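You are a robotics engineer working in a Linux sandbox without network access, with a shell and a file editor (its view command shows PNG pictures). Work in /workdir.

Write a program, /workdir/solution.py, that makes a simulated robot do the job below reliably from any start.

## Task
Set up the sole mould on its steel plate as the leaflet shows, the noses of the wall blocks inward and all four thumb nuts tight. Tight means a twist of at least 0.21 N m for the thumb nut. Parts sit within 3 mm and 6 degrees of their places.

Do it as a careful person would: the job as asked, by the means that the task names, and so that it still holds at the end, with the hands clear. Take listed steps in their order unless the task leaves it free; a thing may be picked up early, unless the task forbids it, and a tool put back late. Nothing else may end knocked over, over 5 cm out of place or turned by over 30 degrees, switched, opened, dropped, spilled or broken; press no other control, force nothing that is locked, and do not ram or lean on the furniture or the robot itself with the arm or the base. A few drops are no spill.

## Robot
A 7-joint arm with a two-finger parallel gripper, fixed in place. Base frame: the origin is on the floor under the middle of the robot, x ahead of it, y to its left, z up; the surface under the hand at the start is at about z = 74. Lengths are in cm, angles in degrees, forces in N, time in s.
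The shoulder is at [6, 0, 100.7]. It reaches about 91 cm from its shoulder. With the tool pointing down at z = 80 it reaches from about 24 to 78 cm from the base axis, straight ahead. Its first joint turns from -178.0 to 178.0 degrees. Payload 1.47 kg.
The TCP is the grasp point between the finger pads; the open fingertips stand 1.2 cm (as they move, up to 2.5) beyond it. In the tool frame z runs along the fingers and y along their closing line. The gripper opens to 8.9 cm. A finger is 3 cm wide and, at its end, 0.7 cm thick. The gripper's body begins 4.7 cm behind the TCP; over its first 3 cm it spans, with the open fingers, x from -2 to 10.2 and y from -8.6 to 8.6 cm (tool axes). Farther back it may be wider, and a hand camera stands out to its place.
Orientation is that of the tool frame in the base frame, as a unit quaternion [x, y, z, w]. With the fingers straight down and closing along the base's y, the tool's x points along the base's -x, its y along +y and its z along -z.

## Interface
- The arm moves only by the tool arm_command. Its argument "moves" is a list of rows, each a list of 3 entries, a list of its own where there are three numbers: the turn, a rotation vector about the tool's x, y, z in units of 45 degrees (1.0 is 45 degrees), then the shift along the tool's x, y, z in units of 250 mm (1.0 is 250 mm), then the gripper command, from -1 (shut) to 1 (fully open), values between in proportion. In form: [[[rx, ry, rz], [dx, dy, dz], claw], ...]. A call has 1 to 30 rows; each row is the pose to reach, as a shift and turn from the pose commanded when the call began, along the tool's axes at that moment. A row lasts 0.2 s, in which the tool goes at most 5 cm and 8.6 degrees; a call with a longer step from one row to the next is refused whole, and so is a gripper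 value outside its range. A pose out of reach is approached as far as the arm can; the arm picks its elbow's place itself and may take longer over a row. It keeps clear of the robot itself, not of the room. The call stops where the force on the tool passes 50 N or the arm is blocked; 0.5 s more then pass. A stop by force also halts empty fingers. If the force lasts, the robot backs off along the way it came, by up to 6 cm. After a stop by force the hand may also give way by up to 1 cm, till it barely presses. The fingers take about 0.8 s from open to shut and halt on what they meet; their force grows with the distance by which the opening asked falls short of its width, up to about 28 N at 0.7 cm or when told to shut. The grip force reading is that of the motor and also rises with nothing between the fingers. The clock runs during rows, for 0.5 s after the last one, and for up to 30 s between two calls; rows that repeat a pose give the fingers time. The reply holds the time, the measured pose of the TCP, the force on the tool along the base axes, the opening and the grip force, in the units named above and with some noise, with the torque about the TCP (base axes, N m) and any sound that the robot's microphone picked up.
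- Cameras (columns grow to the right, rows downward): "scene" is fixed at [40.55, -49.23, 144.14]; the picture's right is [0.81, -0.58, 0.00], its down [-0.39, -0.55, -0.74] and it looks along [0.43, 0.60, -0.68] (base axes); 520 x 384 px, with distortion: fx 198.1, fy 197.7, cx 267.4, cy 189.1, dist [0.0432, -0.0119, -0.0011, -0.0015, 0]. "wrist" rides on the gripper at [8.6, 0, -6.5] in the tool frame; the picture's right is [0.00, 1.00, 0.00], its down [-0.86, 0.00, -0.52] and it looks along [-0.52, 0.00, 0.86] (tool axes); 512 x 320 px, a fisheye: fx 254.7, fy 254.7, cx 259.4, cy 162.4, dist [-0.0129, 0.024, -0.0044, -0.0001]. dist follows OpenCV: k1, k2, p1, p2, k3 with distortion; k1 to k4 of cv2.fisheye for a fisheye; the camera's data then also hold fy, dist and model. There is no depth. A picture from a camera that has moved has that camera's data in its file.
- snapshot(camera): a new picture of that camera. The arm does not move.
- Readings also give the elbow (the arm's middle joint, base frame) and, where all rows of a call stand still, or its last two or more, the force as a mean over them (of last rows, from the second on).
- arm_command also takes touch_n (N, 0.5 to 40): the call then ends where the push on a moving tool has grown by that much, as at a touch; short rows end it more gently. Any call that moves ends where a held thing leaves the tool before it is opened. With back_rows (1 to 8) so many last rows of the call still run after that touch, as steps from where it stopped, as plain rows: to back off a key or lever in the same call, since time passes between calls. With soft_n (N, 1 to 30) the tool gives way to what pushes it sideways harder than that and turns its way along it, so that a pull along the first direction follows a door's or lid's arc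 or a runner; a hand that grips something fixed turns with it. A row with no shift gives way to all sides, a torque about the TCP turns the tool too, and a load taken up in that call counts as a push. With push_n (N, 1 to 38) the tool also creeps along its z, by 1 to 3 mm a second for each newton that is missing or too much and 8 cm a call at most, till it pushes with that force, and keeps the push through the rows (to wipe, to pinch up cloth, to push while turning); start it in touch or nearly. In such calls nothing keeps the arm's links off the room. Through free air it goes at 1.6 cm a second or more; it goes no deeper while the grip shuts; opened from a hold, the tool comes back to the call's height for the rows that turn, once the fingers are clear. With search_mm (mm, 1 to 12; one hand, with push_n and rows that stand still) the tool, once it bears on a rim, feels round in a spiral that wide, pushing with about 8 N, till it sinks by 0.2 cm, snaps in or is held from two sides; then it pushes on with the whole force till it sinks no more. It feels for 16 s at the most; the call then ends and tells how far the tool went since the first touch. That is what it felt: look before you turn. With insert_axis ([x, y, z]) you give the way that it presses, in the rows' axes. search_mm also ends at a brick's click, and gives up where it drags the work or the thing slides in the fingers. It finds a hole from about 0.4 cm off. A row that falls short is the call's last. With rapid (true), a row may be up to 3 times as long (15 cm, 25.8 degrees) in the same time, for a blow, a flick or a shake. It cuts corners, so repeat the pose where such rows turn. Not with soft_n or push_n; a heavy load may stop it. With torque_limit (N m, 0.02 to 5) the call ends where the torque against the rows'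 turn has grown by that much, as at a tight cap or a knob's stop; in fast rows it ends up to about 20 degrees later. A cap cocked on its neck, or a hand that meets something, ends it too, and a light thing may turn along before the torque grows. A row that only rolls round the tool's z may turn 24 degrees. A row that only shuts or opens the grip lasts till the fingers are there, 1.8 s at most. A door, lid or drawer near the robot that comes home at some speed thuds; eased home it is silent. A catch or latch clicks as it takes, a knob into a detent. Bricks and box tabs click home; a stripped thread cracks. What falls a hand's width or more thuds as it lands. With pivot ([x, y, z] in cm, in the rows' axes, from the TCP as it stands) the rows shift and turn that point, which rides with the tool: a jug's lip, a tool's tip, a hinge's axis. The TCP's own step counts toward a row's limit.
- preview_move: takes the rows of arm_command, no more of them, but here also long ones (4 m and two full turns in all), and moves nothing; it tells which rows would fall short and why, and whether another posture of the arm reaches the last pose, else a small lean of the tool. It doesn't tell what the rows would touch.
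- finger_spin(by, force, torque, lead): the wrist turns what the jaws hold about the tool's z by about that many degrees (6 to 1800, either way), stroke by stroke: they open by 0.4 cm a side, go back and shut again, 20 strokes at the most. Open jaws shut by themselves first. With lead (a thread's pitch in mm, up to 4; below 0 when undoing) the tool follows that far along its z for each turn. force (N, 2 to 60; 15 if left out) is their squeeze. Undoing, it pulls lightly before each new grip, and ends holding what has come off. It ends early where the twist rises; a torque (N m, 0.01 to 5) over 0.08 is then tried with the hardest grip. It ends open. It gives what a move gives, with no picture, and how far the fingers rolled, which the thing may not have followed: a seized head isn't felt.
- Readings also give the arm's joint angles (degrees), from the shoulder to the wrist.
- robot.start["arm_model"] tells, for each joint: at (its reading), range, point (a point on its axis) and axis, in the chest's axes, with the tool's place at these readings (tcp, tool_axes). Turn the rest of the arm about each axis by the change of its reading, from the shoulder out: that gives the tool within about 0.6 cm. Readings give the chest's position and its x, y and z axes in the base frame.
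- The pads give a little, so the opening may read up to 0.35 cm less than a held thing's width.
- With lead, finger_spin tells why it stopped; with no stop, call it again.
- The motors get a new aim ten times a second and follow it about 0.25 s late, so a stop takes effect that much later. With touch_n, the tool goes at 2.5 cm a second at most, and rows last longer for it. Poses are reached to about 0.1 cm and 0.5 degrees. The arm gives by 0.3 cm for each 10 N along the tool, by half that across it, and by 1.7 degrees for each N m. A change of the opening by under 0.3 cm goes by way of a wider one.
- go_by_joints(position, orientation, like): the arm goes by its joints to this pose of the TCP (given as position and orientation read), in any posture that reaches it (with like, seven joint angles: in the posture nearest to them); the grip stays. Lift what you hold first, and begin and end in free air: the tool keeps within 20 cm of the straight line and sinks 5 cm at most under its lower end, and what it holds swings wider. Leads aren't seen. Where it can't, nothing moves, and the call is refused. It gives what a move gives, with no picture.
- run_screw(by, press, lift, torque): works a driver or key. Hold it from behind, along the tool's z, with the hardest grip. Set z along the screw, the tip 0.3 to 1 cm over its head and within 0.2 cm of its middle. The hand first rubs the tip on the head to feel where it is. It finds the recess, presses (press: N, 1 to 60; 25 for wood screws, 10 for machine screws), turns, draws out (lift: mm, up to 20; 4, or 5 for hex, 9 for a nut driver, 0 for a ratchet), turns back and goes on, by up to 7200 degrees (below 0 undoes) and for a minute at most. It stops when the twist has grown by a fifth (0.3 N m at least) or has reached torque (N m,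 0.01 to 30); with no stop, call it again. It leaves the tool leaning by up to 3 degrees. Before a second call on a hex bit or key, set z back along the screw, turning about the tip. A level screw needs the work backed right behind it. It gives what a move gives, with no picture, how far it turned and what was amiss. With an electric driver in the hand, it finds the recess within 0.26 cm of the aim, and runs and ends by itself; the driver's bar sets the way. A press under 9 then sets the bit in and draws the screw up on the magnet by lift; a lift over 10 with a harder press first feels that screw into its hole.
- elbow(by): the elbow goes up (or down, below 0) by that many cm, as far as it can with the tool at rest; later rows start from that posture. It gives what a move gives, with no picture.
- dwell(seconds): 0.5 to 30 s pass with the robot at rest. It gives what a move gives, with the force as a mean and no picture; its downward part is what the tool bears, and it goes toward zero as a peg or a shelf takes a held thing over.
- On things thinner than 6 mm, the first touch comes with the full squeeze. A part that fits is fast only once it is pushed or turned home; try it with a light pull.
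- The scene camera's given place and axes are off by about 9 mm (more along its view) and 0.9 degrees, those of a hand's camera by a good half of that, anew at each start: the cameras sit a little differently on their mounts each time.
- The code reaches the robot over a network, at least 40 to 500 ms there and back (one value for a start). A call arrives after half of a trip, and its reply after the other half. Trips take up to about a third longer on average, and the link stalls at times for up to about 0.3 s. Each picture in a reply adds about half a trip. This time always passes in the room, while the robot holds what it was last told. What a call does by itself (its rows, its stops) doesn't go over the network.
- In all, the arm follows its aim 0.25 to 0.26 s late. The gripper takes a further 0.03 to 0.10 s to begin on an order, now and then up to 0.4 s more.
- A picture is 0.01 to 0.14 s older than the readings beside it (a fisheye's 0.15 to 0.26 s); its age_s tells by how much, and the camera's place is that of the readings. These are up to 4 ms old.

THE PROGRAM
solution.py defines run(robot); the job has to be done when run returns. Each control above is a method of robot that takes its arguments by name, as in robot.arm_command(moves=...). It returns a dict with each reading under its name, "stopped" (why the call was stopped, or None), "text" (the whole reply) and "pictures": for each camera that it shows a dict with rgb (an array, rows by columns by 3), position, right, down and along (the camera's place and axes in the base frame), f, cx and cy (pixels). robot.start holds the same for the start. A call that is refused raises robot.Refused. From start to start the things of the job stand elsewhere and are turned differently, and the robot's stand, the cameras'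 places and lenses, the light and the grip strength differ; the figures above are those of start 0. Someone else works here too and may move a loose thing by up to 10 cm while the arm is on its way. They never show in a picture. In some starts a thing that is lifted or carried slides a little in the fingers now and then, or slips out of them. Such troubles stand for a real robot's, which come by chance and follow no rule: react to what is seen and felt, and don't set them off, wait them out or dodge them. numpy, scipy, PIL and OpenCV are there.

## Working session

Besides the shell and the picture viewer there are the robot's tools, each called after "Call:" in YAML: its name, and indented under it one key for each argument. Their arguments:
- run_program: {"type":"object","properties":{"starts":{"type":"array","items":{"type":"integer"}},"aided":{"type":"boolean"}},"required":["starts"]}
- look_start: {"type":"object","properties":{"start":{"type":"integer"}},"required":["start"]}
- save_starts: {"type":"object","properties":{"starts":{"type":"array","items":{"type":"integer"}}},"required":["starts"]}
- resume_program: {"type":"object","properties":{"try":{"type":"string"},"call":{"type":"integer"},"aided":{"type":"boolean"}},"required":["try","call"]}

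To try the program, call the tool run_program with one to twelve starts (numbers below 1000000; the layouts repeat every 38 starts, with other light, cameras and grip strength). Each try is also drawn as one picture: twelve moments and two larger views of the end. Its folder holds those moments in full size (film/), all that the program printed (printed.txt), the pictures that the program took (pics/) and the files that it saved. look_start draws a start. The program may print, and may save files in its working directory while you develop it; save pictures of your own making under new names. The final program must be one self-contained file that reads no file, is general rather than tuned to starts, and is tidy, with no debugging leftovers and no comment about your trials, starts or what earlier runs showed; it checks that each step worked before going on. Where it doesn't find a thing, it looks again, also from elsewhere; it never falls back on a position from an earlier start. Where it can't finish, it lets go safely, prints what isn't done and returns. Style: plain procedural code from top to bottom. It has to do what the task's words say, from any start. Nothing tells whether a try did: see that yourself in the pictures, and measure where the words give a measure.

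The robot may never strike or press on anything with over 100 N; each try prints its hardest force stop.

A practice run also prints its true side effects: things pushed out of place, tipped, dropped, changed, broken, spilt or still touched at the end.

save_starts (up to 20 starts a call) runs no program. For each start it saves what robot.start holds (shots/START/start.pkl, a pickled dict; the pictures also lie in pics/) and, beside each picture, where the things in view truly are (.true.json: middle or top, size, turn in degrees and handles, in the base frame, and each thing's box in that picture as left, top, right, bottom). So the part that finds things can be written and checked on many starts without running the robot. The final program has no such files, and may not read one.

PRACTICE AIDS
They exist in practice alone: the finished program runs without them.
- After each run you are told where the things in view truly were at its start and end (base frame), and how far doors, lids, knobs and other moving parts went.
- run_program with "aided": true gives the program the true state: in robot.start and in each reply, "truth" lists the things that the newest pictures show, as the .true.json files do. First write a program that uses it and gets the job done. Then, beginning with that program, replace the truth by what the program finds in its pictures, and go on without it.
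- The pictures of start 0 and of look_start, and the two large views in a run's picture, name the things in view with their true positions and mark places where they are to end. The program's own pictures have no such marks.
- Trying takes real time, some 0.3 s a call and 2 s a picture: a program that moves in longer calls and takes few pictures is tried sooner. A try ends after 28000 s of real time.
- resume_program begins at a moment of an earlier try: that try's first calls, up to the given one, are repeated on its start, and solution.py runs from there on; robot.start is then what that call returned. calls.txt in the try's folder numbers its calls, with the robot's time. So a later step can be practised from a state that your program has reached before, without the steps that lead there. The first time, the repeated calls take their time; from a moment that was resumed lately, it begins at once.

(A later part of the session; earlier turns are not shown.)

```bash
cd /workdir; cat src/6_handling.py
```

```text
# ---------------------------------------------------------------- choosing a grasp

MOST_LEAN = 42
MOST_LEAN_TO_CAMERA = 34
# Beyond this radius the arm is stretched out, and the tool may lean this much.
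FAR_RADIUS, FAR_LEAN = 81, 54
# Holds for a nut that stands on its rim or lies on its head: x and z between the fingertips, lean and cost.
TURNING_HOLDS = [(-0.3, 1.1, 60, 4), (-0.5, 1.0, 78, 7), (-0.44, 1.2, 118, 15),
                 (-0.94, 0.2, 138, 4), (-0.83, 0.88, 156, 11), (0, 1.05, 174, 9)]
ARM_GIVE = 0.03


def obstacles(job, without=None):
    """Points on the plate and on all known things but one."""
    top = np.mgrid[-17:17.1:0.5, -10:10.1:0.5, 0:1].reshape(3, -1).T
    return np.vstack([apply(job['plate'], np.vstack([top, PLATE['points']]))]
                     + [body_points(part) for part in known_things(job) if part is not without])


def stays_above(tool, gap, z):
    """Whether the fingertips stay just above this height, and the rest of the hand well above it."""
    lowest = [apply(tool, corners_of(low * [1, 0, 1] - high * [0, 1, 0], high))[:, 2].min()
              for low, high in hand_boxes(gap)]
    return lowest[0] > z + 0.1 and min(lowest[2:]) > z + 1.5


def between_tips(shape, x, y, yaw, lean, tips, short):
    """For a grip that leans about its closing line and falls short: the frame between the fingertips, the width
    gripped, and the angle at which the fingers meet the part's sides."""
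    sine = np.sin(np.radians(lean))
    frame = pose(x, y, 0, yaw) @ twist([short * np.sign(lean) - 1.4 * sine, 0, tips + 1.5 * abs(sine), 0, lean, 0])
    local = apply(inv(frame), shape['points'])
    within = (np.abs(local[:, 0]) < 1.5) & (np.abs(local[:, 1]) < 4.8) & (local[:, 2] > 0)
    if not within.any():
        return frame, 0, 90
    across, facing = local[within, 1], shape['outward'][within] @ frame[:2, 1]
    square = min(facing[across > across.max() - 0.1].max(), -facing[across < across.min() + 0.1].min())
    centred = frame @ pose(y=(across.min() + across.max()) / 2) @ DOWN
    return centred, np.ptp(across), np.degrees(np.arccos(min(square, 1)))


def leeway(shape, shut, width):
    """The shifts, sideways and back, by which a hold may be moved and still grip the part's full width."""
    local = apply(inv(shut), shape['points'])
    sides = [local[np.abs(local[:, 1] - side * width / 2) < 0.05] for side in (1, -1)]
    return [(aside, back) for aside, back in product((0, 0.9, -0.9), (0, 0.3, 0.6, 0.9, 1.3))
            if aside == back == 0
            or all(np.any((np.abs(side[:, 0] - aside) < 1.2) & (side[:, 2] < tip_length(width) - back - 0.3))
                   for side in sides)]


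@cache
def holds_of(name):
    """The ways to hold a part. A direct one can put it in its place; a skew one turns it as the fingers shut."""
    kind, holds = KINDS[name], []
    for grip, flip, lean, short, skew in product(kind['grips'], (0, 180), range(-30, 91, 6), (0, 1.2), (0, 18, -18)):
        if (short or skew) and not (kind['period'] and 24 <= abs(lean) <= FAR_LEAN):
            continue
        if abs(lean) > FAR_LEAN and not kind['period']:
            continue
        direct = abs(lean) <= 12 and grip == kind['grips'][0] if kind['period'] else lean == 0
        tips = kind['tips'] if direct else min(kind['tips'], 0.4)
        (shut, width, wedge), (coming, wide, _), (leaving, _, _) = (
            between_tips(kind['shape'], *grip[:2], grip[2] + flip + turn, angle, tips, short)
            for turn, angle in [(0, lean), (skew, lean), (0, np.clip(lean, -MOST_LEAN, MOST_LEAN))])
        tcp = pose(z=-tip_length(width))
        if 1 < width < wide + 0.3 < 7.9 and (direct or wedge < 52) and stays_above(leaving @ tcp, width, 0):
            cost = abs(lean) / 4 if direct else abs(lean) / 15 + max(0, abs(lean) - MOST_LEAN) / 5 + wedge / 15
            cost += 1.5 * short + abs(skew) / 4 + 0.5 * norm(grip[:2]) * (not direct)
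            holds.append(dict(hold=coming @ tcp, shut=shut @ tcp, width=width, wide=wide, direct=direct, cost=cost,
                              lean=lean))
            holds[-1]['key'] = (grip, flip, lean, short, skew)  #D
    radius, height = kind['shape']['radius'], kind['shape']['height']
    frames = [(twist([x, 0, z, 0, lean, 0]), 2 * radius, cost)
              for x, z, lean, cost in TURNING_HOLDS if name == 'thumb nut']
    frames += [(twist([0, 0.9, height / 2, 90, 0, 0]), height, 14)] * int(radius < 4)
    for (frame, width, cost), yaw, flip in product(frames, range(0, 360, 15), (0, 180)):
        hold = pose(yaw=yaw) @ frame @ DOWN @ pose(z=-tip_length(width), yaw=flip)
        holds.append(dict(hold=hold, shut=hold, width=width, wide=width, direct=False, cost=cost, lean=90))
        holds[-1]['key'] = (yaw, flip, cost)  #D
    return [dict(way, leeway=leeway(kind['shape'], way['shut'], way['width'])) for way in holds]


def strain(job, tool, limit):
    """A cost for the arm's posture at this tool pose and for its nearness to tall things; infinite out of reach."""
    far = radius_of(tool[:3, 3]) > FAR_RADIUS
    most_lean, least_bend = (FAR_LEAN, -3) if far else (MOST_LEAN, 13 + 0.25 * tilt_of(tool))
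    if tool[2, 2] > -np.cos(np.radians(most_lean + 3)) or not LEAST_SPAN < span(tool) < limit + 0.001:
        return np.inf
    roll = abs(to_polar(tool)[3])
    if roll > 166 - 0.6 * tilt_of(tool) or wrist_bend(tool) < least_bend:
        return np.inf
    return (roll / 150) ** 4 + 0.3 * max(0, span(tool) - EASY_SPAN) + 3 * max(0, 3 - clearance(tool, 6, job['tall']))


def same_places(kind, place):
    """All poses that are this place for a part of this kind."""
    return [place @ pose(yaw=yaw) for yaw in range(0, 360, kind['period'] or 45)]


def feasible_holds(job, part):
    """The holds that the arm can take on a part as it lies, with their costs so far; some take it as turned over."""
    upright, bench = part['pose'][2, 2] > 0.9999, bench_frame(job)[2, 3]
    poses = [part['pose']] + [turned_over(part)['pose']] * (part['name'] not in ONE_SIDED)
    holds = []
    for lying, way in product(poses, holds_of(part['name'])):
        tool = lying @ way['hold']
        cost = way['cost'] + strain(job, tool, FULL_SPAN - 0.1) + 10 * abs(tool[2, 1])
        if cost == np.inf:
            continue
        cost += sum(8 * ramp(abs(tool[:3, 1] @ tried[:3, 1]), 0.7, 1) + tool[:3, 0] @ tried[:3, 0]
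                    for tried in part['failed'])
        for aside, back in way['leeway'][:1 if upright else None]:
            shift = pose(aside, 0, -back)
            if stays_above(tool @ shift, way['width'], bench):
                holds.append(dict(way, lying=lying, hold=way['hold'] @ shift, shut=way['shut'] @ shift,
                                  direct=way['direct'] and upright, cost=cost + 5 * abs(aside) + 4 * back))
    return holds


def plan_grasps(job, part, place):
    """Ways to grip a part, each with a cost. Those with a target take it to its place, the others only set it aside."""
    around = obstacles(job, part)
    around = around[norm(around[:, :2] - part['pose'][:2, 3], axis=1) < 20]
    around = around[around[:, 2] > body_points(part)[:, 2].min() - 1]
    plans = []
    for way in feasible_holds(job, part):
        hold, wide = way['hold'], way['wide']
        room, spare = max((min(0.5, clearance(way['lying'] @ hold, wide + spare, around)), spare)
                          for spare in (1.8, 1.4, 1.0))
        cost = way['cost'] + 30 * (0.5 - room) + 2 * (1.8 - spare)
        plan = dict(way, part=part, opening=min(FULL_GAP, wide + spare), target=None, cost=cost + 12)
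        for target in same_places(KINDS[part['name']], place) if way['direct'] else []:
            tool = leaned_into_reach(target @ hold, target[:3, 3], FULL_SPAN)
            total = cost + strain(job, tool, FULL_SPAN) + 2 * norm(untwist(inv(tool) @ target @ hold)[3:])
            total -= 2 * min(6, max(0, radius_of(target[:3, 3]) - 70.5) * 2.2)
            if total < plan['cost']:
                plan.update(target=target, cost=total)
        plans.append(plan)
    return plans


def free_spot(job, part, hold, place):
    """A pose on the bench, in easy reach, to which this hold can bring a part and from which it can be fitted."""
    kind, frame = KINDS[part['name']], bench_frame(job)
    points = np.vstack([obstacles(job, part), job['tall']])
    around = KDTree(points[:, :2])
    fitting = [way['hold'] for way in holds_of(part['name']) if way['direct'] and way['lean'] == 0][:2]
    fitting = [other for other in fitting
               if any(abs(to_polar(target @ other)[3]) < 160 for target in same_places(kind, place))]

    def cost(spot):
        room = around.query(apply(spot, kind['shape']['points'][::7])[:, :2])[0].min()
        return (strain(job, spot @ hold, EASY_SPAN) + min(strain(job, spot @ other, EASY_SPAN) for other in fitting)
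                + abs(to_polar(spot @ hold)[4]) / 15 + 3 * max(0, 3.5 - room) + norm((spot - part['pose'])[:2, 3]) / 15)

    def crowding(spot):
        near = points[around.query_ball_point(spot[:2, 3], 18)]
        return 8 * max(0, 1 - clearance(spot @ hold, min(FULL_GAP, job['reading']['finger_gap'] + 1.4), near))

    spots = [frame @ pose(x, y) for x in np.arange(-50, 50.1, 2.5) for y in np.arange(-30, 15.1, 2.5)]
    spots = [spot for spot in spots if 42 < radius_of(spot[:3, 3]) < 67 and within_ground(job, spot[:3, 3]) > 2]
    needed = min(kind['shape']['radius'], 6) + 4
    spots.sort(key=lambda spot: 8 * max(0, needed - around.query(spot[:2, 3])[0]) + norm((spot - part['pose'])[:2, 3]))
    poses = sorted((spot @ pose(yaw=yaw) for spot in spots[:40] for yaw in range(0, 360, 15)), key=cost)
    return min(poses[:150], key=lambda spot: cost(spot) + crowding(spot))


# ---------------------------------------------------------------- picking up and setting down

def measure(job, part, slack):
    """Fit a lying part anew in a fresh picture; tells whether it lies as was thought."""
    kind, view, starts = KINDS[part['name']], look(job), [part['pose']]
    if part['name'] == 'thumb nut' and part['pose'][2, 2] > 0.9999:
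        starts.append(turned_over(part)['pose'])
    fits = [fit([view], kind['shape'], start, [slack, slack, 0, 0, 0, 8 * slack * bool(kind['period'])],
                pose(*start[:3, 3]), (6, 4, 3, 2, 1.5)) for start in starts]
    placed, support = fits[0]
    print('   measure', untwist(inv(part['pose']) @ placed)[[0, 1, 5]].round(2), [round(float(f[1]), 2) for f in fits], DEV['n'], true_offset(part['name'], placed))  #D
    if support < max(0.45, fits[-1][1] - 0.1):
        return len(part['failed']) >= 2
    part['pose'] = placed
    return True


def backed_off(tool, distance):
    """The tool pose moved as nearly upward as the way between its fingers allows."""
    way = np.array([0, 0, 1]) - tool[2, 1] * tool[:3, 1]
    return raised(pose(*distance * way / norm(way)) @ tool, 0)


def pick_up(job, plan):
    """Grip a part as planned; tells whether it is held."""
    part = plan['part']
    kind = KINDS[part['name']]
    part['pose'], job['opening'] = plan['lying'], plan['opening']
    go(job, backed_off(part['pose'] @ plan['hold'], 10))
    if not measure(job, part, 0.6):
        return False
    above = np.ptp(body_points(part)[:, 2]) + 1.0
    straight(job, backed_off(part['pose'] @ plan['hold'], above), step=2.5)
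    if not measure(job, part, 0.3):
        return False
    goal = part['pose'] @ plan['hold']
    settle(job, backed_off(goal, above), 0.12)
    straight(job, goal, step=0.5, touch_n=5)
    print('   at grasp', untwist(inv(goal) @ job['tool']).round(2), job['reading']['stopped'])  #D
    there = job['tool'][2, 3] < goal[2, 3] + 0.3 if job['reading']['stopped'] else settle(job, goal, 0.1)
    less, more = (0.7, 0.6) if plan['direct'] else (1.3, 0.9)
    if not there or not max(1, plan['width'] - less) < set_opening(job, 0)['finger_gap'] < plan['wide'] + more:
        print('   NO GRIP', there, job['reading']['finger_gap'], round(plan['width'], 2))  #D
        set_opening(job, plan['opening'])
        straight(job, backed_off(job['tool'], above))
        return False
    held = inv(job['tool']) @ goal @ inv(plan['shut'])
    held[1, 3] = inv(plan['shut'])[1, 3]
    view = look(job)
    seen, _ = fit([view], kind['shape'], view['tool'] @ held, [0.2, 0.2, 0, 0, 0, 3 * bool(kind['period'])])
    job['held'] = inv(view['tool']) @ seen
    print('   held', untwist(job['held'] @ plan['shut']).round(2), round(_, 2), DEV['n'], job['reading']['finger_gap'], round(plan['width'], 2), true_offset(part['name'], seen, view['tool']))  #D
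    return True


def measure_held(job, part):
    """See whether the held part has slid or swung in the fingers; tells whether it can still be put in its place."""
    shape, view = SHAPES[part['name']], look(job)
    _, support = fit([view], shape, view['tool'] @ job['held'], [0.02, 0, 0, 0, 0, 0], view['tool'], (1.5,))
    fits = [fit([view], shape, view['tool'] @ twist([0, 0, z, 0, pitch, 0]) @ job['held'],
                [0.02, 0.02, 0.3, 0.3, 3, 0.5], view['tool'], (6, 4, 3, 2, 1.5))
            for z, pitch in [(0, 0), (0.4, 0), (0.8, 0), (0, 10), (0, -10)]]
    slid, better = max(fits, key=lambda result: result[1])
    change = untwist(inv(view['tool']) @ slid @ inv(job['held']))
    print('   hold', round(support, 2), change[[2, 4]].round(2), round(better, 2), DEV['n'], job['reading']['finger_gap'], true_offset(part['name'], view['tool'] @ job['held'], view['tool']))  #D
    if better > support + 0.2 and (abs(change[2]) > 0.17 or abs(change[4]) > 4):
        job['held'] = inv(view['tool']) @ slid
        return better > 0.55 and abs(change[4]) < 6
    return support > 0.3 or better > 0.4


def tool_for(job, part, target):
    """The tool pose that puts the held part at the target; for spinning a nut the arm needs some bend to spare."""
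    limit = FULL_SPAN - 0.4 if part['name'] == 'thumb nut' else FULL_SPAN + 0.2
    return leaned_into_reach(target @ inv(job['held']), target[:3, 3], limit)


def height_over(job, target):
    return (job['tool'] @ job['held'])[2, 3] - target[2, 3]


def carry(job, part, target):
    """Bring the held part to a pose in free air, just over the parts on the bench and over the plate's studs."""
    def lift(tool):
        points = apply(tool @ job['held'], SHAPES[part['name']]['points'][::9])
        over_plate = np.interp(beside_plate(job, points).min(), (4, 10), (6.2, 3))
        return max(0, job['plate'][2, 3] + over_plate - points[:, 2].min())

    go(job, tool_for(job, part, target), lift)


def let_go(job, width):
    job['held'] = None
    set_opening(job, min(FULL_GAP, width + 1.0))
    straight(job, raised(job['tool'], 7), step=2.5)


def set_aside(job, part, place):
    """Set the held part down in easy reach, as nearly upright as this hold lets it lie."""
    fingers = job['held'][2, :3]
    axis = np.cross(fingers, [0, 0, -1])
    axis /= norm(axis) + 1e-9
    lean = 0 if abs(job['held'][1, 2]) > 0.7 else MOST_LEAN if job['held'][0, 2] > 0 else MOST_LEAN_TO_CAMERA
    tip = max(0, np.degrees(np.arccos(-fingers[2].clip(-1, 1))) - lean)
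    turned = twist([0, 0, 0, *axis * (tip if tip < 109 else 180)])
    tipped = pose(z=-body_points(dict(part, pose=turned))[:, 2].min()) @ turned
    resting = free_spot(job, part, tipped @ inv(job['held']), place) @ tipped
    carry(job, part, pose(z=3.5) @ resting)
    measure_held(job, part)
    settle(job, tool_for(job, part, pose(z=3) @ resting), 0.15)
    straight(job, tool_for(job, part, pose(z=-0.6) @ resting), step=0.4, touch_n=4)
    print('   set down', untwist(inv(resting) @ job['tool'] @ job['held']).round(2), round(tip), to_polar(job['tool']).round(), DEV['n'])  #D
    if height_over(job, resting) > 1 and not job['reading']['stopped']:
        raise GiveUp(f"the arm cannot set the {part['name']} down")
    part.update(pose=resting @ inv(tipped), failed=[])
    let_go(job, job['reading']['finger_gap'] + 0.4)
    if tip > 10:
        find_again(job, part)


def drag_closer(job, part):
    """Set the shut fingertips on a part that lies beyond all grips, and draw it toward the robot."""
    top = apply(part['pose'], [*KINDS[part['name']]['grips'][0][:2], 0])
    top[2] = body_points(part)[:, 2].max()

    def touching(radius, height, lean):
        """The tool pose with the fingertips' lower edge at this radius and at this height over the part's top."""
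        return from_polar([radius, azimuth(top), top[2] + height, 0, 0, -lean]) @ pose(1.5, 0, -tip_length(0))

    radius, lean = next(way for way in product(np.arange(radius_of(top), 0, -0.1), range(36, FAR_LEAN + 1, 3))
                        if span(touching(way[0], -0.5, way[1])) < FULL_SPAN)
    job['opening'] = 0
    go(job, raised(touching(radius, 0, lean), 1.5))
    settle(job, touching(radius, 1, lean), 0.12)
    print('   drag', round(radius, 1), round(radius_of(top), 1), lean, DEV['n'])  #D
    if straight(job, touching(radius, -0.5, lean), step=0.2, touch_n=3)['stopped']:
        height = (job['tool'] - touching(radius, 0, lean))[2, 3]
        print('   touched', round(height, 2), job['reading']['wrist_force'])  #D
        command(job, [touching(radius - k / 4, height - k / 50, lean - 0.7 * k) for k in range(1, 21)], soft_n=8)
        print('   dragged', (job['tool'] - touching(radius - 5, 0, lean - 14))[:3, 3].round(2), job['reading']['wrist_force'], np.round(job['reading']['joint angles']))  #D
    straight(job, raised(job['tool'], 5))
    find_again(job, part)


def lower_into(job, part, target):
    """Lower the held part onto its pins or stud, feeling for them if need be; tells whether it is down."""
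    kind = KINDS[part['name']]
    entry, rest = kind['entry'], kind.get('rests_at', 0)
    carry(job, part, pose(z=entry + 1.2) @ target)
    for _ in range(3):
        if not measure_held(job, part):
            return False
        settle(job, tool_for(job, part, pose(z=entry + 0.2) @ target))
        print('   hover', untwist(inv(target) @ job['tool'] @ job['held']).round(2))  #D
        straight(job, tool_for(job, part, pose(z=rest - 0.3) @ target), step=0.2, soft_n=1.5, touch_n=5 if rest else 12)
        print('   down', untwist(inv(target) @ job['tool'] @ job['held']).round(2), job['reading']['wrist_force'], DEV['n'])  #D
        if height_over(job, target) > rest + 0.25:
            push = command(job, [job['tool']] * 3, push_n=8 if rest else 12, search_mm=4)['wrist_force'][2]
            print('   search', untwist(inv(target) @ job['tool'] @ job['held']).round(2), job['reading']['wrist_force'], DEV['n'], (job['reading']['stopped'] or '')[:120])  #D
            if push > 3:
                straight(job, pose(z=ARM_GIVE * (push - 2)) @ job['tool'])
        if height_over(job, target) < rest + 0.25:
            return True
        straight(job, raised(job['tool'], entry + 1.2 - height_over(job, target)), step=0.5)
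    return False
```

```bash
cd /workdir; cat src/7_steps.py src/5_survey.py; cat tools/dev_tail.py
```

```text
# ---------------------------------------------------------------- the job

# Twists for the nuts in N m: one that ends the spin, one that will do for fingers that slip, and a last try for more.
NUT_TORQUE, LEAST_TORQUE, EXTRA_TORQUE = 0.30, 0.25, 0.36
PITCH = 0.125


def spin(job, by, **options):
    """Turn the nut between the fingers along its thread; gives how far that takes it down, and whether it is tight."""
    reply = note(job, job['robot'].finger_spin(by=by, lead=10 * PITCH * float(np.sign(by)), **options))
    job['opening'] = reply['finger_gap']
    print('   spin', DEV['n'], reply['finger_gap'], extra(reply))  #D
    return PITCH * np.copysign(reply['fingers rolled'], by) / 360, 'twist' in (reply['stopped'] or '')


def tighten(job, target):
    """Spin the held nut down its stud, backing off if it binds early; tells whether it got tight."""
    height = min(KINDS['thumb nut']['rests_at'], height_over(job, target))
    held, job['held'] = job['held'], None
    for _ in range(8):
        sunk, tight = spin(job, 1800, torque=NUT_TORQUE if height > -0.25 else LEAST_TORQUE)
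        height -= sunk
        print('   spun', untwist(inv(target) @ job['tool'] @ held).round(2), round(height, 2))  #D
        if job['opening'] < 1.5:
            return False
        if tight and height < 0.3:
            spin(job, 40, torque=EXTRA_TORQUE)
            return True
        if tight:
            height -= spin(job, -540)[0]
        straight(job, pose(z=target[2, 3] + max(0, height) - (job['tool'] @ held)[2, 3]) @ job['tool'])
    raise GiveUp('a thumb nut turns on its stud but does not get tight')


def is_at(name, seen, place):
    """Whether a part of this name, seen at this pose, sits in this place."""
    turns = [norm(untwist(inv(target) @ seen)[3:]) for target in same_places(KINDS[name], place)]
    shift = seen[:3, 3] - place[:3, 3]
    turn = min(turns) if KINDS[name]['period'] else tilt_of(seen)
    return norm(shift[:2]) < 0.3 and abs(shift[2]) < 0.3 and turn < 6


def is_on_stud(part, place):
    return part['name'] == 'thumb nut' and part['pose'][2, 2] > 0.98 and norm((part['pose'] - place)[:2, 3]) < 0.7


def sits_right(job, name, target):
    """Whether a part of this name shows at its place, at the first look or from the sides."""
    kind, views = KINDS[name], []
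    for roll in (None, 60, -60):
        views.append(look(job) if roll is None else look_at(job, target[:3, 3], 22, roll, 10))
        seen, support = fit(views, kind['shape'], target, [0.2, 0.2, 0.2, 3, 3, 2 * bool(kind['period'])],
                            top_only=True)
        print('   placed', untwist(inv(target) @ seen).round(2), round(support, 2), DEV['n'], true_offset(name, target))  #D
        if support > 0.55 and is_at(name, seen, target):
            return True
    return False


def bring(job, plan, place):
    """Pick a part up and put it in its place, or set it aside for a better grip. A nut on its stud is not lifted."""
    part, target = plan['part'], plan['target']
    on_stud = is_on_stud(part, place)
    if not pick_up(job, plan):
        part['failed'].append(part['pose'] @ plan['hold'])
        find_again(job, part)
    elif on_stud or target is not None and lower_into(job, part, target):
        job['fast'] = part['name'] != 'thumb nut' or tighten(job, place)
        part['pose'] = place if on_stud else target
        let_go(job, plan['width'])
        if not job['fast'] or not sits_right(job, part['name'], part['pose']):
            find_again(job, part)
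    else:
        set_aside(job, part, place)


def look_for_dropped(job, part):
    """Look for the part that has left the fingers, a little way back along the hand's path."""
    lost = (job['tool'] @ job['held'])[:3, 3]
    print('   SLIPPED', apply(inv(job['plate']), lost).round(1), DEV['n'], job['reading']['stopped'])  #D
    back = part['pose'][:3, 3] - lost
    part['pose'] = pose(*lost + back * 6 / max(6, norm(back)))
    let_go(job, job['reading']['finger_gap'])
    find_again(job, part)


def fit_part(job, name, place):
    """Get a part of this name into its place, however often that takes; gives the part."""
    shifts, job['fast'] = [8, -8], name != 'thumb nut'
    for _ in range(21):
        parts = [part for part in job['loose'] if part['name'] == name]
        for part in parts:
            if job['fast'] and is_at(name, part['pose'], place):
                return part
            if is_on_stud(part, place):
                part['pose'] = pose(z=(part['pose'] - place)[2, 3]) @ place
        in_the_way = [part for part in parts if beside_plate(job, part['pose'][:3, 3]) < 1]
        plans = [plan for part in in_the_way or parts for plan in plan_grasps(job, part, place)]
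        if shifts and (is_missing(job, name) or not plans):
            search_bench(job, name, shifts.pop())
            continue
        if not plans:
            raise GiveUp(f'the {name} cannot be gripped where it lies' if parts else f'no {name} was found')
        plan = min(plans, key=lambda plan: plan['cost'] + norm((plan['part']['pose'] - place)[:2, 3]) / 30)
        print(name, plan['part']['pose'][:3, 3].round(1), 'r', radius_of(plan['part']['pose'][:3, 3]).round(1), 'tilt', round(tilt_of(plan['part']['pose'])), plan['key'], round(plan['cost'], 1), 'direct' if plan['target'] is not None else 'fetch', DEV['n'])  #D
        try:
            bring(job, plan, place)
        except Slipped:
            plan['part']['failed'].append(plan['lying'] @ plan['hold'])
            look_for_dropped(job, plan['part'])
    raise GiveUp(f'the {name} does not go into its place')


def withdraw(job):
    """Put down whatever is still held, and raise the hand clear."""
    if job['held'] is not None:
        job['held'] = None
        straight(job, pose(z=BENCH_Z - job['tool'][2, 3]) @ job['tool'], step=0.5, touch_n=4)
        let_go(job, job['reading']['finger_gap'])
    straight(job, raised(job['tool'], empty_hand_lift(job['tool']) + 5), step=3)


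def run(robot):
    job = dict(robot=robot, mount=np.eye(4), opening=FULL_GAP, inner=np.inf, held=None, loose=[], placed=[], rests=[],
               tall=np.zeros((0, 3)))
    job['to do'] = [(name, place) for name, kind in KINDS.items() for place in kind['places']]
    DEV['J'] = job  #D
    note(job, robot.start)
    try:
        map_bench(job)
        while job['to do']:
            name, place = job['to do'][0]
            checkpoint(job)  #D
            part = fit_part(job, name, job['plate'] @ place)
            job['loose'] = [other for other in job['loose'] if other is not part]
            job['placed'].append(part)
            job['to do'].pop(0)
        print('The mould is set up and its four thumb nuts are tight.')
    except Exception as trouble:
        traceback.print_exc(file=sys.stdout)  #D
        print(f'Stopped: {trouble}. Not fitted: {", ".join(name for name, _ in job["to do"])}.')
    withdraw(job)
# ---------------------------------------------------------------- finding the plate and the parts

# Distance, roll and lean of the views of the plate, and the spots round it at which the camera looks for parts.
PLATE_VIEWS = [(26, 0, 31), (28, -60, 0), (26, -130, 0), (30, -90, 25),
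               (24, 0, 0), (30, 90, 25), (26, 130, 0), (28, 60, 0)]
SURVEY_SPOTS = [(-44, -18), (-44, 12), (-24, 10), (-18, -18), (0, 12), (8, -18), (26, 12), (46, 10), (40, -18)]


def bench_frame(job):
    """A frame on the bench under the plate's middle, with x along the plate and y away from the robot."""
    plate = job['plate']
    flip = 0 if plate[:2, 1] @ (plate[:3, 3] - SHOULDER)[:2] > 0 else 180
    return plate @ pose(z=-PLATE_THICKNESS, yaw=flip)


def beside_plate(job, points):
    """How far these points are from the plate, seen from above."""
    return norm(np.maximum(np.abs(apply(inv(job['plate']), points)[..., :2]) - PLATE_HALF, 0), axis=-1)


def within_ground(job, point):
    """How far a point lies inside the ground on which the parts were found (below 0 outside)."""
    return cv2.pointPolygonTest(job['ground'], point[:2].tolist(), True)


def distance_to(part, point):
    """How far a point lies outside the part's outline, seen from above (below 0 inside)."""
    outline = np.float32(apply(part['pose'], np.pad(SHAPES[part['name']]['outline'], ((0, 0), (0, 1))))[:, :2])
    return -cv2.pointPolygonTest(outline, point[:2].tolist(), True)


def look_at(job, target, distance, roll=0, lean=31):
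    job['opening'] = FULL_GAP
    go(job, view_pose(job, target, distance, roll, lean))
    return look(job)


def survey(job, shift=0):
    """Pictures of the whole bench; with a shift, from other places."""
    frame = bench_frame(job)
    return [look_at(job, apply(frame, [x + shift, y, 0]), 35, 4 * shift) for x, y in SURVEY_SPOTS]


def locate_plate(job):
    """Find the plate, calibrate the camera's mount on all that is seen, measure the plate; gives views and features."""
    for bearing in (12, 40, -20, 70, -50):
        views = [look_at(job, apply(pose(*SHOULDER[:2], 0, bearing), [52, 0, BENCH_Z]), 42)]
        job['plate'], score = find_plate(views[0], np.arange(0, 360, 4))
        print('PLATE', untwist(job['plate']).round(1), score)  #D
        if score < 0.3:
            continue
        close = [look_at(job, job['plate'][:3, 3], *way) for way in PLATE_VIEWS]
        job['plate'], score = find_plate(close[0], yaw_of(job['plate']) + np.arange(-8, 8.1))
        if score < 0.4:
            continue
        views += close + survey(job)
        pairs = match_features(views)
        job['mount'] = calibrate_mount(pairs)
        for view in views:
            view['camera'] = view['given'] @ job['mount']
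        rough, _ = find_plate(close[0], yaw_of(job['plate']) + np.arange(-4, 4.1, 0.5))
        fits = [fit(close, PLATE, rough @ pose(yaw=yaw), [1, 1, 0.5, 0, 0, 3], reaches=(4, 3, 2, 1.5, 1.5))
                for yaw in (0, 180)]
        job['plate'], support = max(fits, key=lambda result: result[1])
        print('PLATE', untwist(job['plate']).round(2), score, [round(f[1], 2) for f in fits], untwist(job['mount']).round(2))  #D
        if support > 0.55:
            return views, triangulate(pairs, job['mount'])
    raise GiveUp('the mould plate was not found')


def merit_of(part):
    return part['score'] * part['support']


def find_on_bench(job, views, name, frame, half, count):
    """Well-fitting parts of this name that stand upright beside the plate."""
    found = [part for z in KINDS[name].get('lies_at', [0])
             for part in find_upright(views, name, frame @ pose(z=z), half, count)]
    if len(views) < 5: print('   FIND', name, [(f['pose'][:3, 3].round(1).tolist(), round(float(f['score']), 2), round(float(f['support']), 2)) for f in found])  #D
    return [part for part in found if part['score'] > 0.38 and part['support'] > 0.55
            and radius_of(part['pose'][:3, 3]) < 95 and beside_plate(job, part['pose'][:3, 3]) > 0.5]


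def list_loose_parts(job, views):
    """List what still lies on the bench: the best matches that do not overlap."""
    wanted = {name: sum(step[0] == name for step in job['to do']) for name in KINDS}
    found = [part for name, count in wanted.items() if count
             for part in find_on_bench(job, views, name, bench_frame(job), (64, 40), count + 3)]
    job['loose'] = []
    for part in sorted(found, key=merit_of, reverse=True):
        if wanted[part['name']] and all(distance_to(other, part['pose'][:3, 3]) > 1 for other in job['loose']):
            job['loose'].append(part)
            wanted[part['name']] -= 1
    print('LOOSE', [(p['name'][:5], round(float(p['score']), 2), round(float(p['support']), 2)) for p in job['loose']], 'MISSING', {k: v for k, v in wanted.items() if v})  #D


def known_things(job):
    """The loose and the fitted parts, and the wooden rests on which the covers lay."""
    return job['loose'] + job['placed'] + job['rests']


def map_bench(job):
    """Find the plate and the parts, the tall things to keep clear of, and the ground on which parts may be set down."""
    views, features = locate_plate(job)
    list_loose_parts(job, views)
    frame = bench_frame(job)
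    corners = apply(frame, corners_of([*-PLATE_HALF, 0], [*PLATE_HALF, 0]))
    bodies = np.vstack([corners] + [body_points(part) for part in job['loose']])
    tall = np.vstack([leaflet_points(features, frame), bin_points(views, frame)])
    job['tall'] = tall[KDTree(bodies[:, :2]).query(tall[:, :2])[0] > 2.5]
    job['rests'] = [dict(name='cover rest', pose=part['pose'] @ pose(z=-1)) for part in job['loose']
                    if part['pose'][2, 3] > frame[2, 3] + 0.5]
    job['ground'] = cv2.convexHull(np.float32(bodies[:, :2]))
    job['inner'] = radius_of(frame[:3, 3]) + 9


def find_near(job, name, point, half, distance, sides, enough):
    """The part of this name, if any, within half of a point; looks from these sides till it shows well upright."""
    spot, views = np.r_[point[:2], bench_frame(job)[2, 3]], []
    for roll, lean in sides:
        views.append(look_at(job, point, distance, roll, lean))
        found = [new for new in find_on_bench(job, views, name, pose(*spot), (half, half), 4)
                 if all(distance_to(other, new['pose'][:3, 3]) > 0.5 for other in job['loose'] + job['placed'])]
        if any(new['support'] > enough for new in found):
            break
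    else:
        for tumbled in find_anyhow(views, name, spot, (half, half), known_things(job), job['tall']):
            if all(new['support'] + 0.1 < tumbled['support'] for new in found):
                return tumbled
    return max(found, key=merit_of, default=None)


def find_again(job, part):
    """Look for a part round where it was, then closely at how it lies; if it is gone it is struck from the list."""
    name = part['name']
    job['loose'] = [other for other in job['loose'] if other is not part]
    point = np.r_[part['pose'][:2, 3], bench_frame(job)[2, 3]]
    new = find_near(job, name, point, 16, 28, [(0, 31), (70, 10), (-70, 10)], 0.75)
    if new:
        distance = 19 + SHAPES[name]['radius'] / 2
        new = find_near(job, name, middle_of(new), 3, distance, [(-110, 0), (0, 0), (110, 0)], 1)
    if new:
        print('   FOUND', name, middle_of(new).round(1), 'tilt', round(np.degrees(np.arccos(new['pose'][2, 2].clip(-1, 1)))), round(new['support'], 2), DEV['n'], true_offset(name, new['pose']))  #D
        job['loose'].append(dict(new, failed=part['failed'] if norm(middle_of(new) - middle_of(part)) < 1 else []))


def is_missing(job, name):
    return sum(part['name'] == name for part in job['loose']) < sum(step[0] == name for step in job['to do'])


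def search_bench(job, name, shift):
    """Survey the whole bench anew for a missing part, however it lies."""
    views = survey(job, shift)
    list_loose_parts(job, views)
    if is_missing(job, name):
        found = []
        for x, y in [(0, 0), *SURVEY_SPOTS]:
            spot = apply(bench_frame(job), [x, y, 0])
            nearest = sorted(views, key=lambda view: norm(apply(view['camera'], [0, 0, 35]) - spot))[:3]
            found += find_anyhow(nearest, name, spot, (18, 18), known_things(job), job['tall'])
        found = [part for part in found if within_ground(job, part['pose'][:3, 3]) > -10]
        for part in sorted(found, key=merit_of, reverse=True)[:3]:
            if is_missing(job, name):
                find_again(job, part)




import pickle, time, os, sys, traceback
np.set_printoptions(suppress=True, linewidth=200)
DEV = dict(views=[], truth={}, n=0, points={})
class Spy:
    def __init__(s, r): s.r = r; s.start = r.start; s.Refused = r.Refused; s.keep(r.start)
    def keep(s, reply):
        for t in reply.get('truth') or []:
            DEV['truth'][(t['name'], tuple(t['centre']))] = t
        if reply.get('truth'): DEV['last'] = reply['truth']
    def __getattr__(s, name):
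        def call(**kw):
            reply = getattr(s.r, name)(**kw); DEV['n'] += 1; s.keep(reply)
            DEV.setdefault('log', []).append((DEV['n'], name, {k: v for k, v in kw.items() if k != 'moves'}, len(kw.get('moves', [])), {k: v for k, v in reply.items() if k not in ('pictures', 'truth')}))
            if reply.get('stopped') and not ('as much as was asked' in reply['stopped'] or 'search_mm' in kw or name == 'finger_spin'): print('  #%d STOP' % DEV['n'], name, reply['stopped'][:200])
            if 'out of reach' in reply['text']: print('  #%d' % DEV['n'], extra(reply)[:170])
            if 'sound' in reply['text'] or 'heard' in reply['text']: print('  #%d' % DEV['n'], extra(reply)[:170])
            return reply
        return call
def extra(reply): return ' / '.join(l for l in reply['text'].split('\n') if not l.startswith(('t:', 'position', 'orientation', 'wrist_force', 'torque:', 'finger_gap', 'grasp_force', 'joint', 'elbow', 'chest')))
def plain(job): return pickle.loads(pickle.dumps({k: v for k, v in job.items() if k not in ('robot', 'reading')}))
def checkpoint(job): DEV['points'][DEV['n']] = plain(job)
def dump():
    DEV['job'] = plain(DEV.pop('J')); pickle.dump(DEV, open('dev.pkl', 'wb'))
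_look = look
def look(job):
    v = _look(job)
    DEV['views'].append(dict(n=DEV['n'], picture=v['lens'], gap=job['reading']['finger_gap'], mount=job['mount'], joints=job['reading']['joint angles'], truth=DEV.get('last'), held=job.get('held')))
    return v
_run = run
def run(robot):
    t = time.time()
    so = sys.stdout; sys.stdout = open('log.txt', 'w', buffering=1)
    try: _run(Spy(robot))
    except Exception as e:
        traceback.print_exc(file=sys.stdout); print('EXC', repr(e)[:200], file=so)
    finally: sys.stdout = so; dump(); print(open('log.txt').read().strip().split('\n')[-1][:200]); print('real %.0f s, cpu %.0f s, %d calls' % (time.time() - t, time.process_time(), DEV['n']))
def true_offset(name, placed, axes=None):
    c = apply(placed, [0, 0, KINDS[name]['shape']['height'] / 2])
    ts = [t for t in DEV.get('last') or [] if t['name'] == name]
    if not ts: return ''
    t = min(ts, key=lambda t: norm(t['centre'] - c)); d = np.array(t['centre']) - c
    if norm(d) > 12: return ''
    per = KINDS[name]['period'] or 1
    return 'TRUE %s yaw %.0f tilt %s' % ((d @ (placed if axes is None else axes)[:3, :3]).round(1), (t.get('yaw', 0) - yaw_of(placed) + 45) % 90 - 45 if per > 1 else 0, t.get('tilt'))
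_checkpoint = checkpoint
def checkpoint(job):
    _checkpoint(job)
    if len(job['to do']) <= DEV.get('leave', 0): raise SystemError('dev stop')
```

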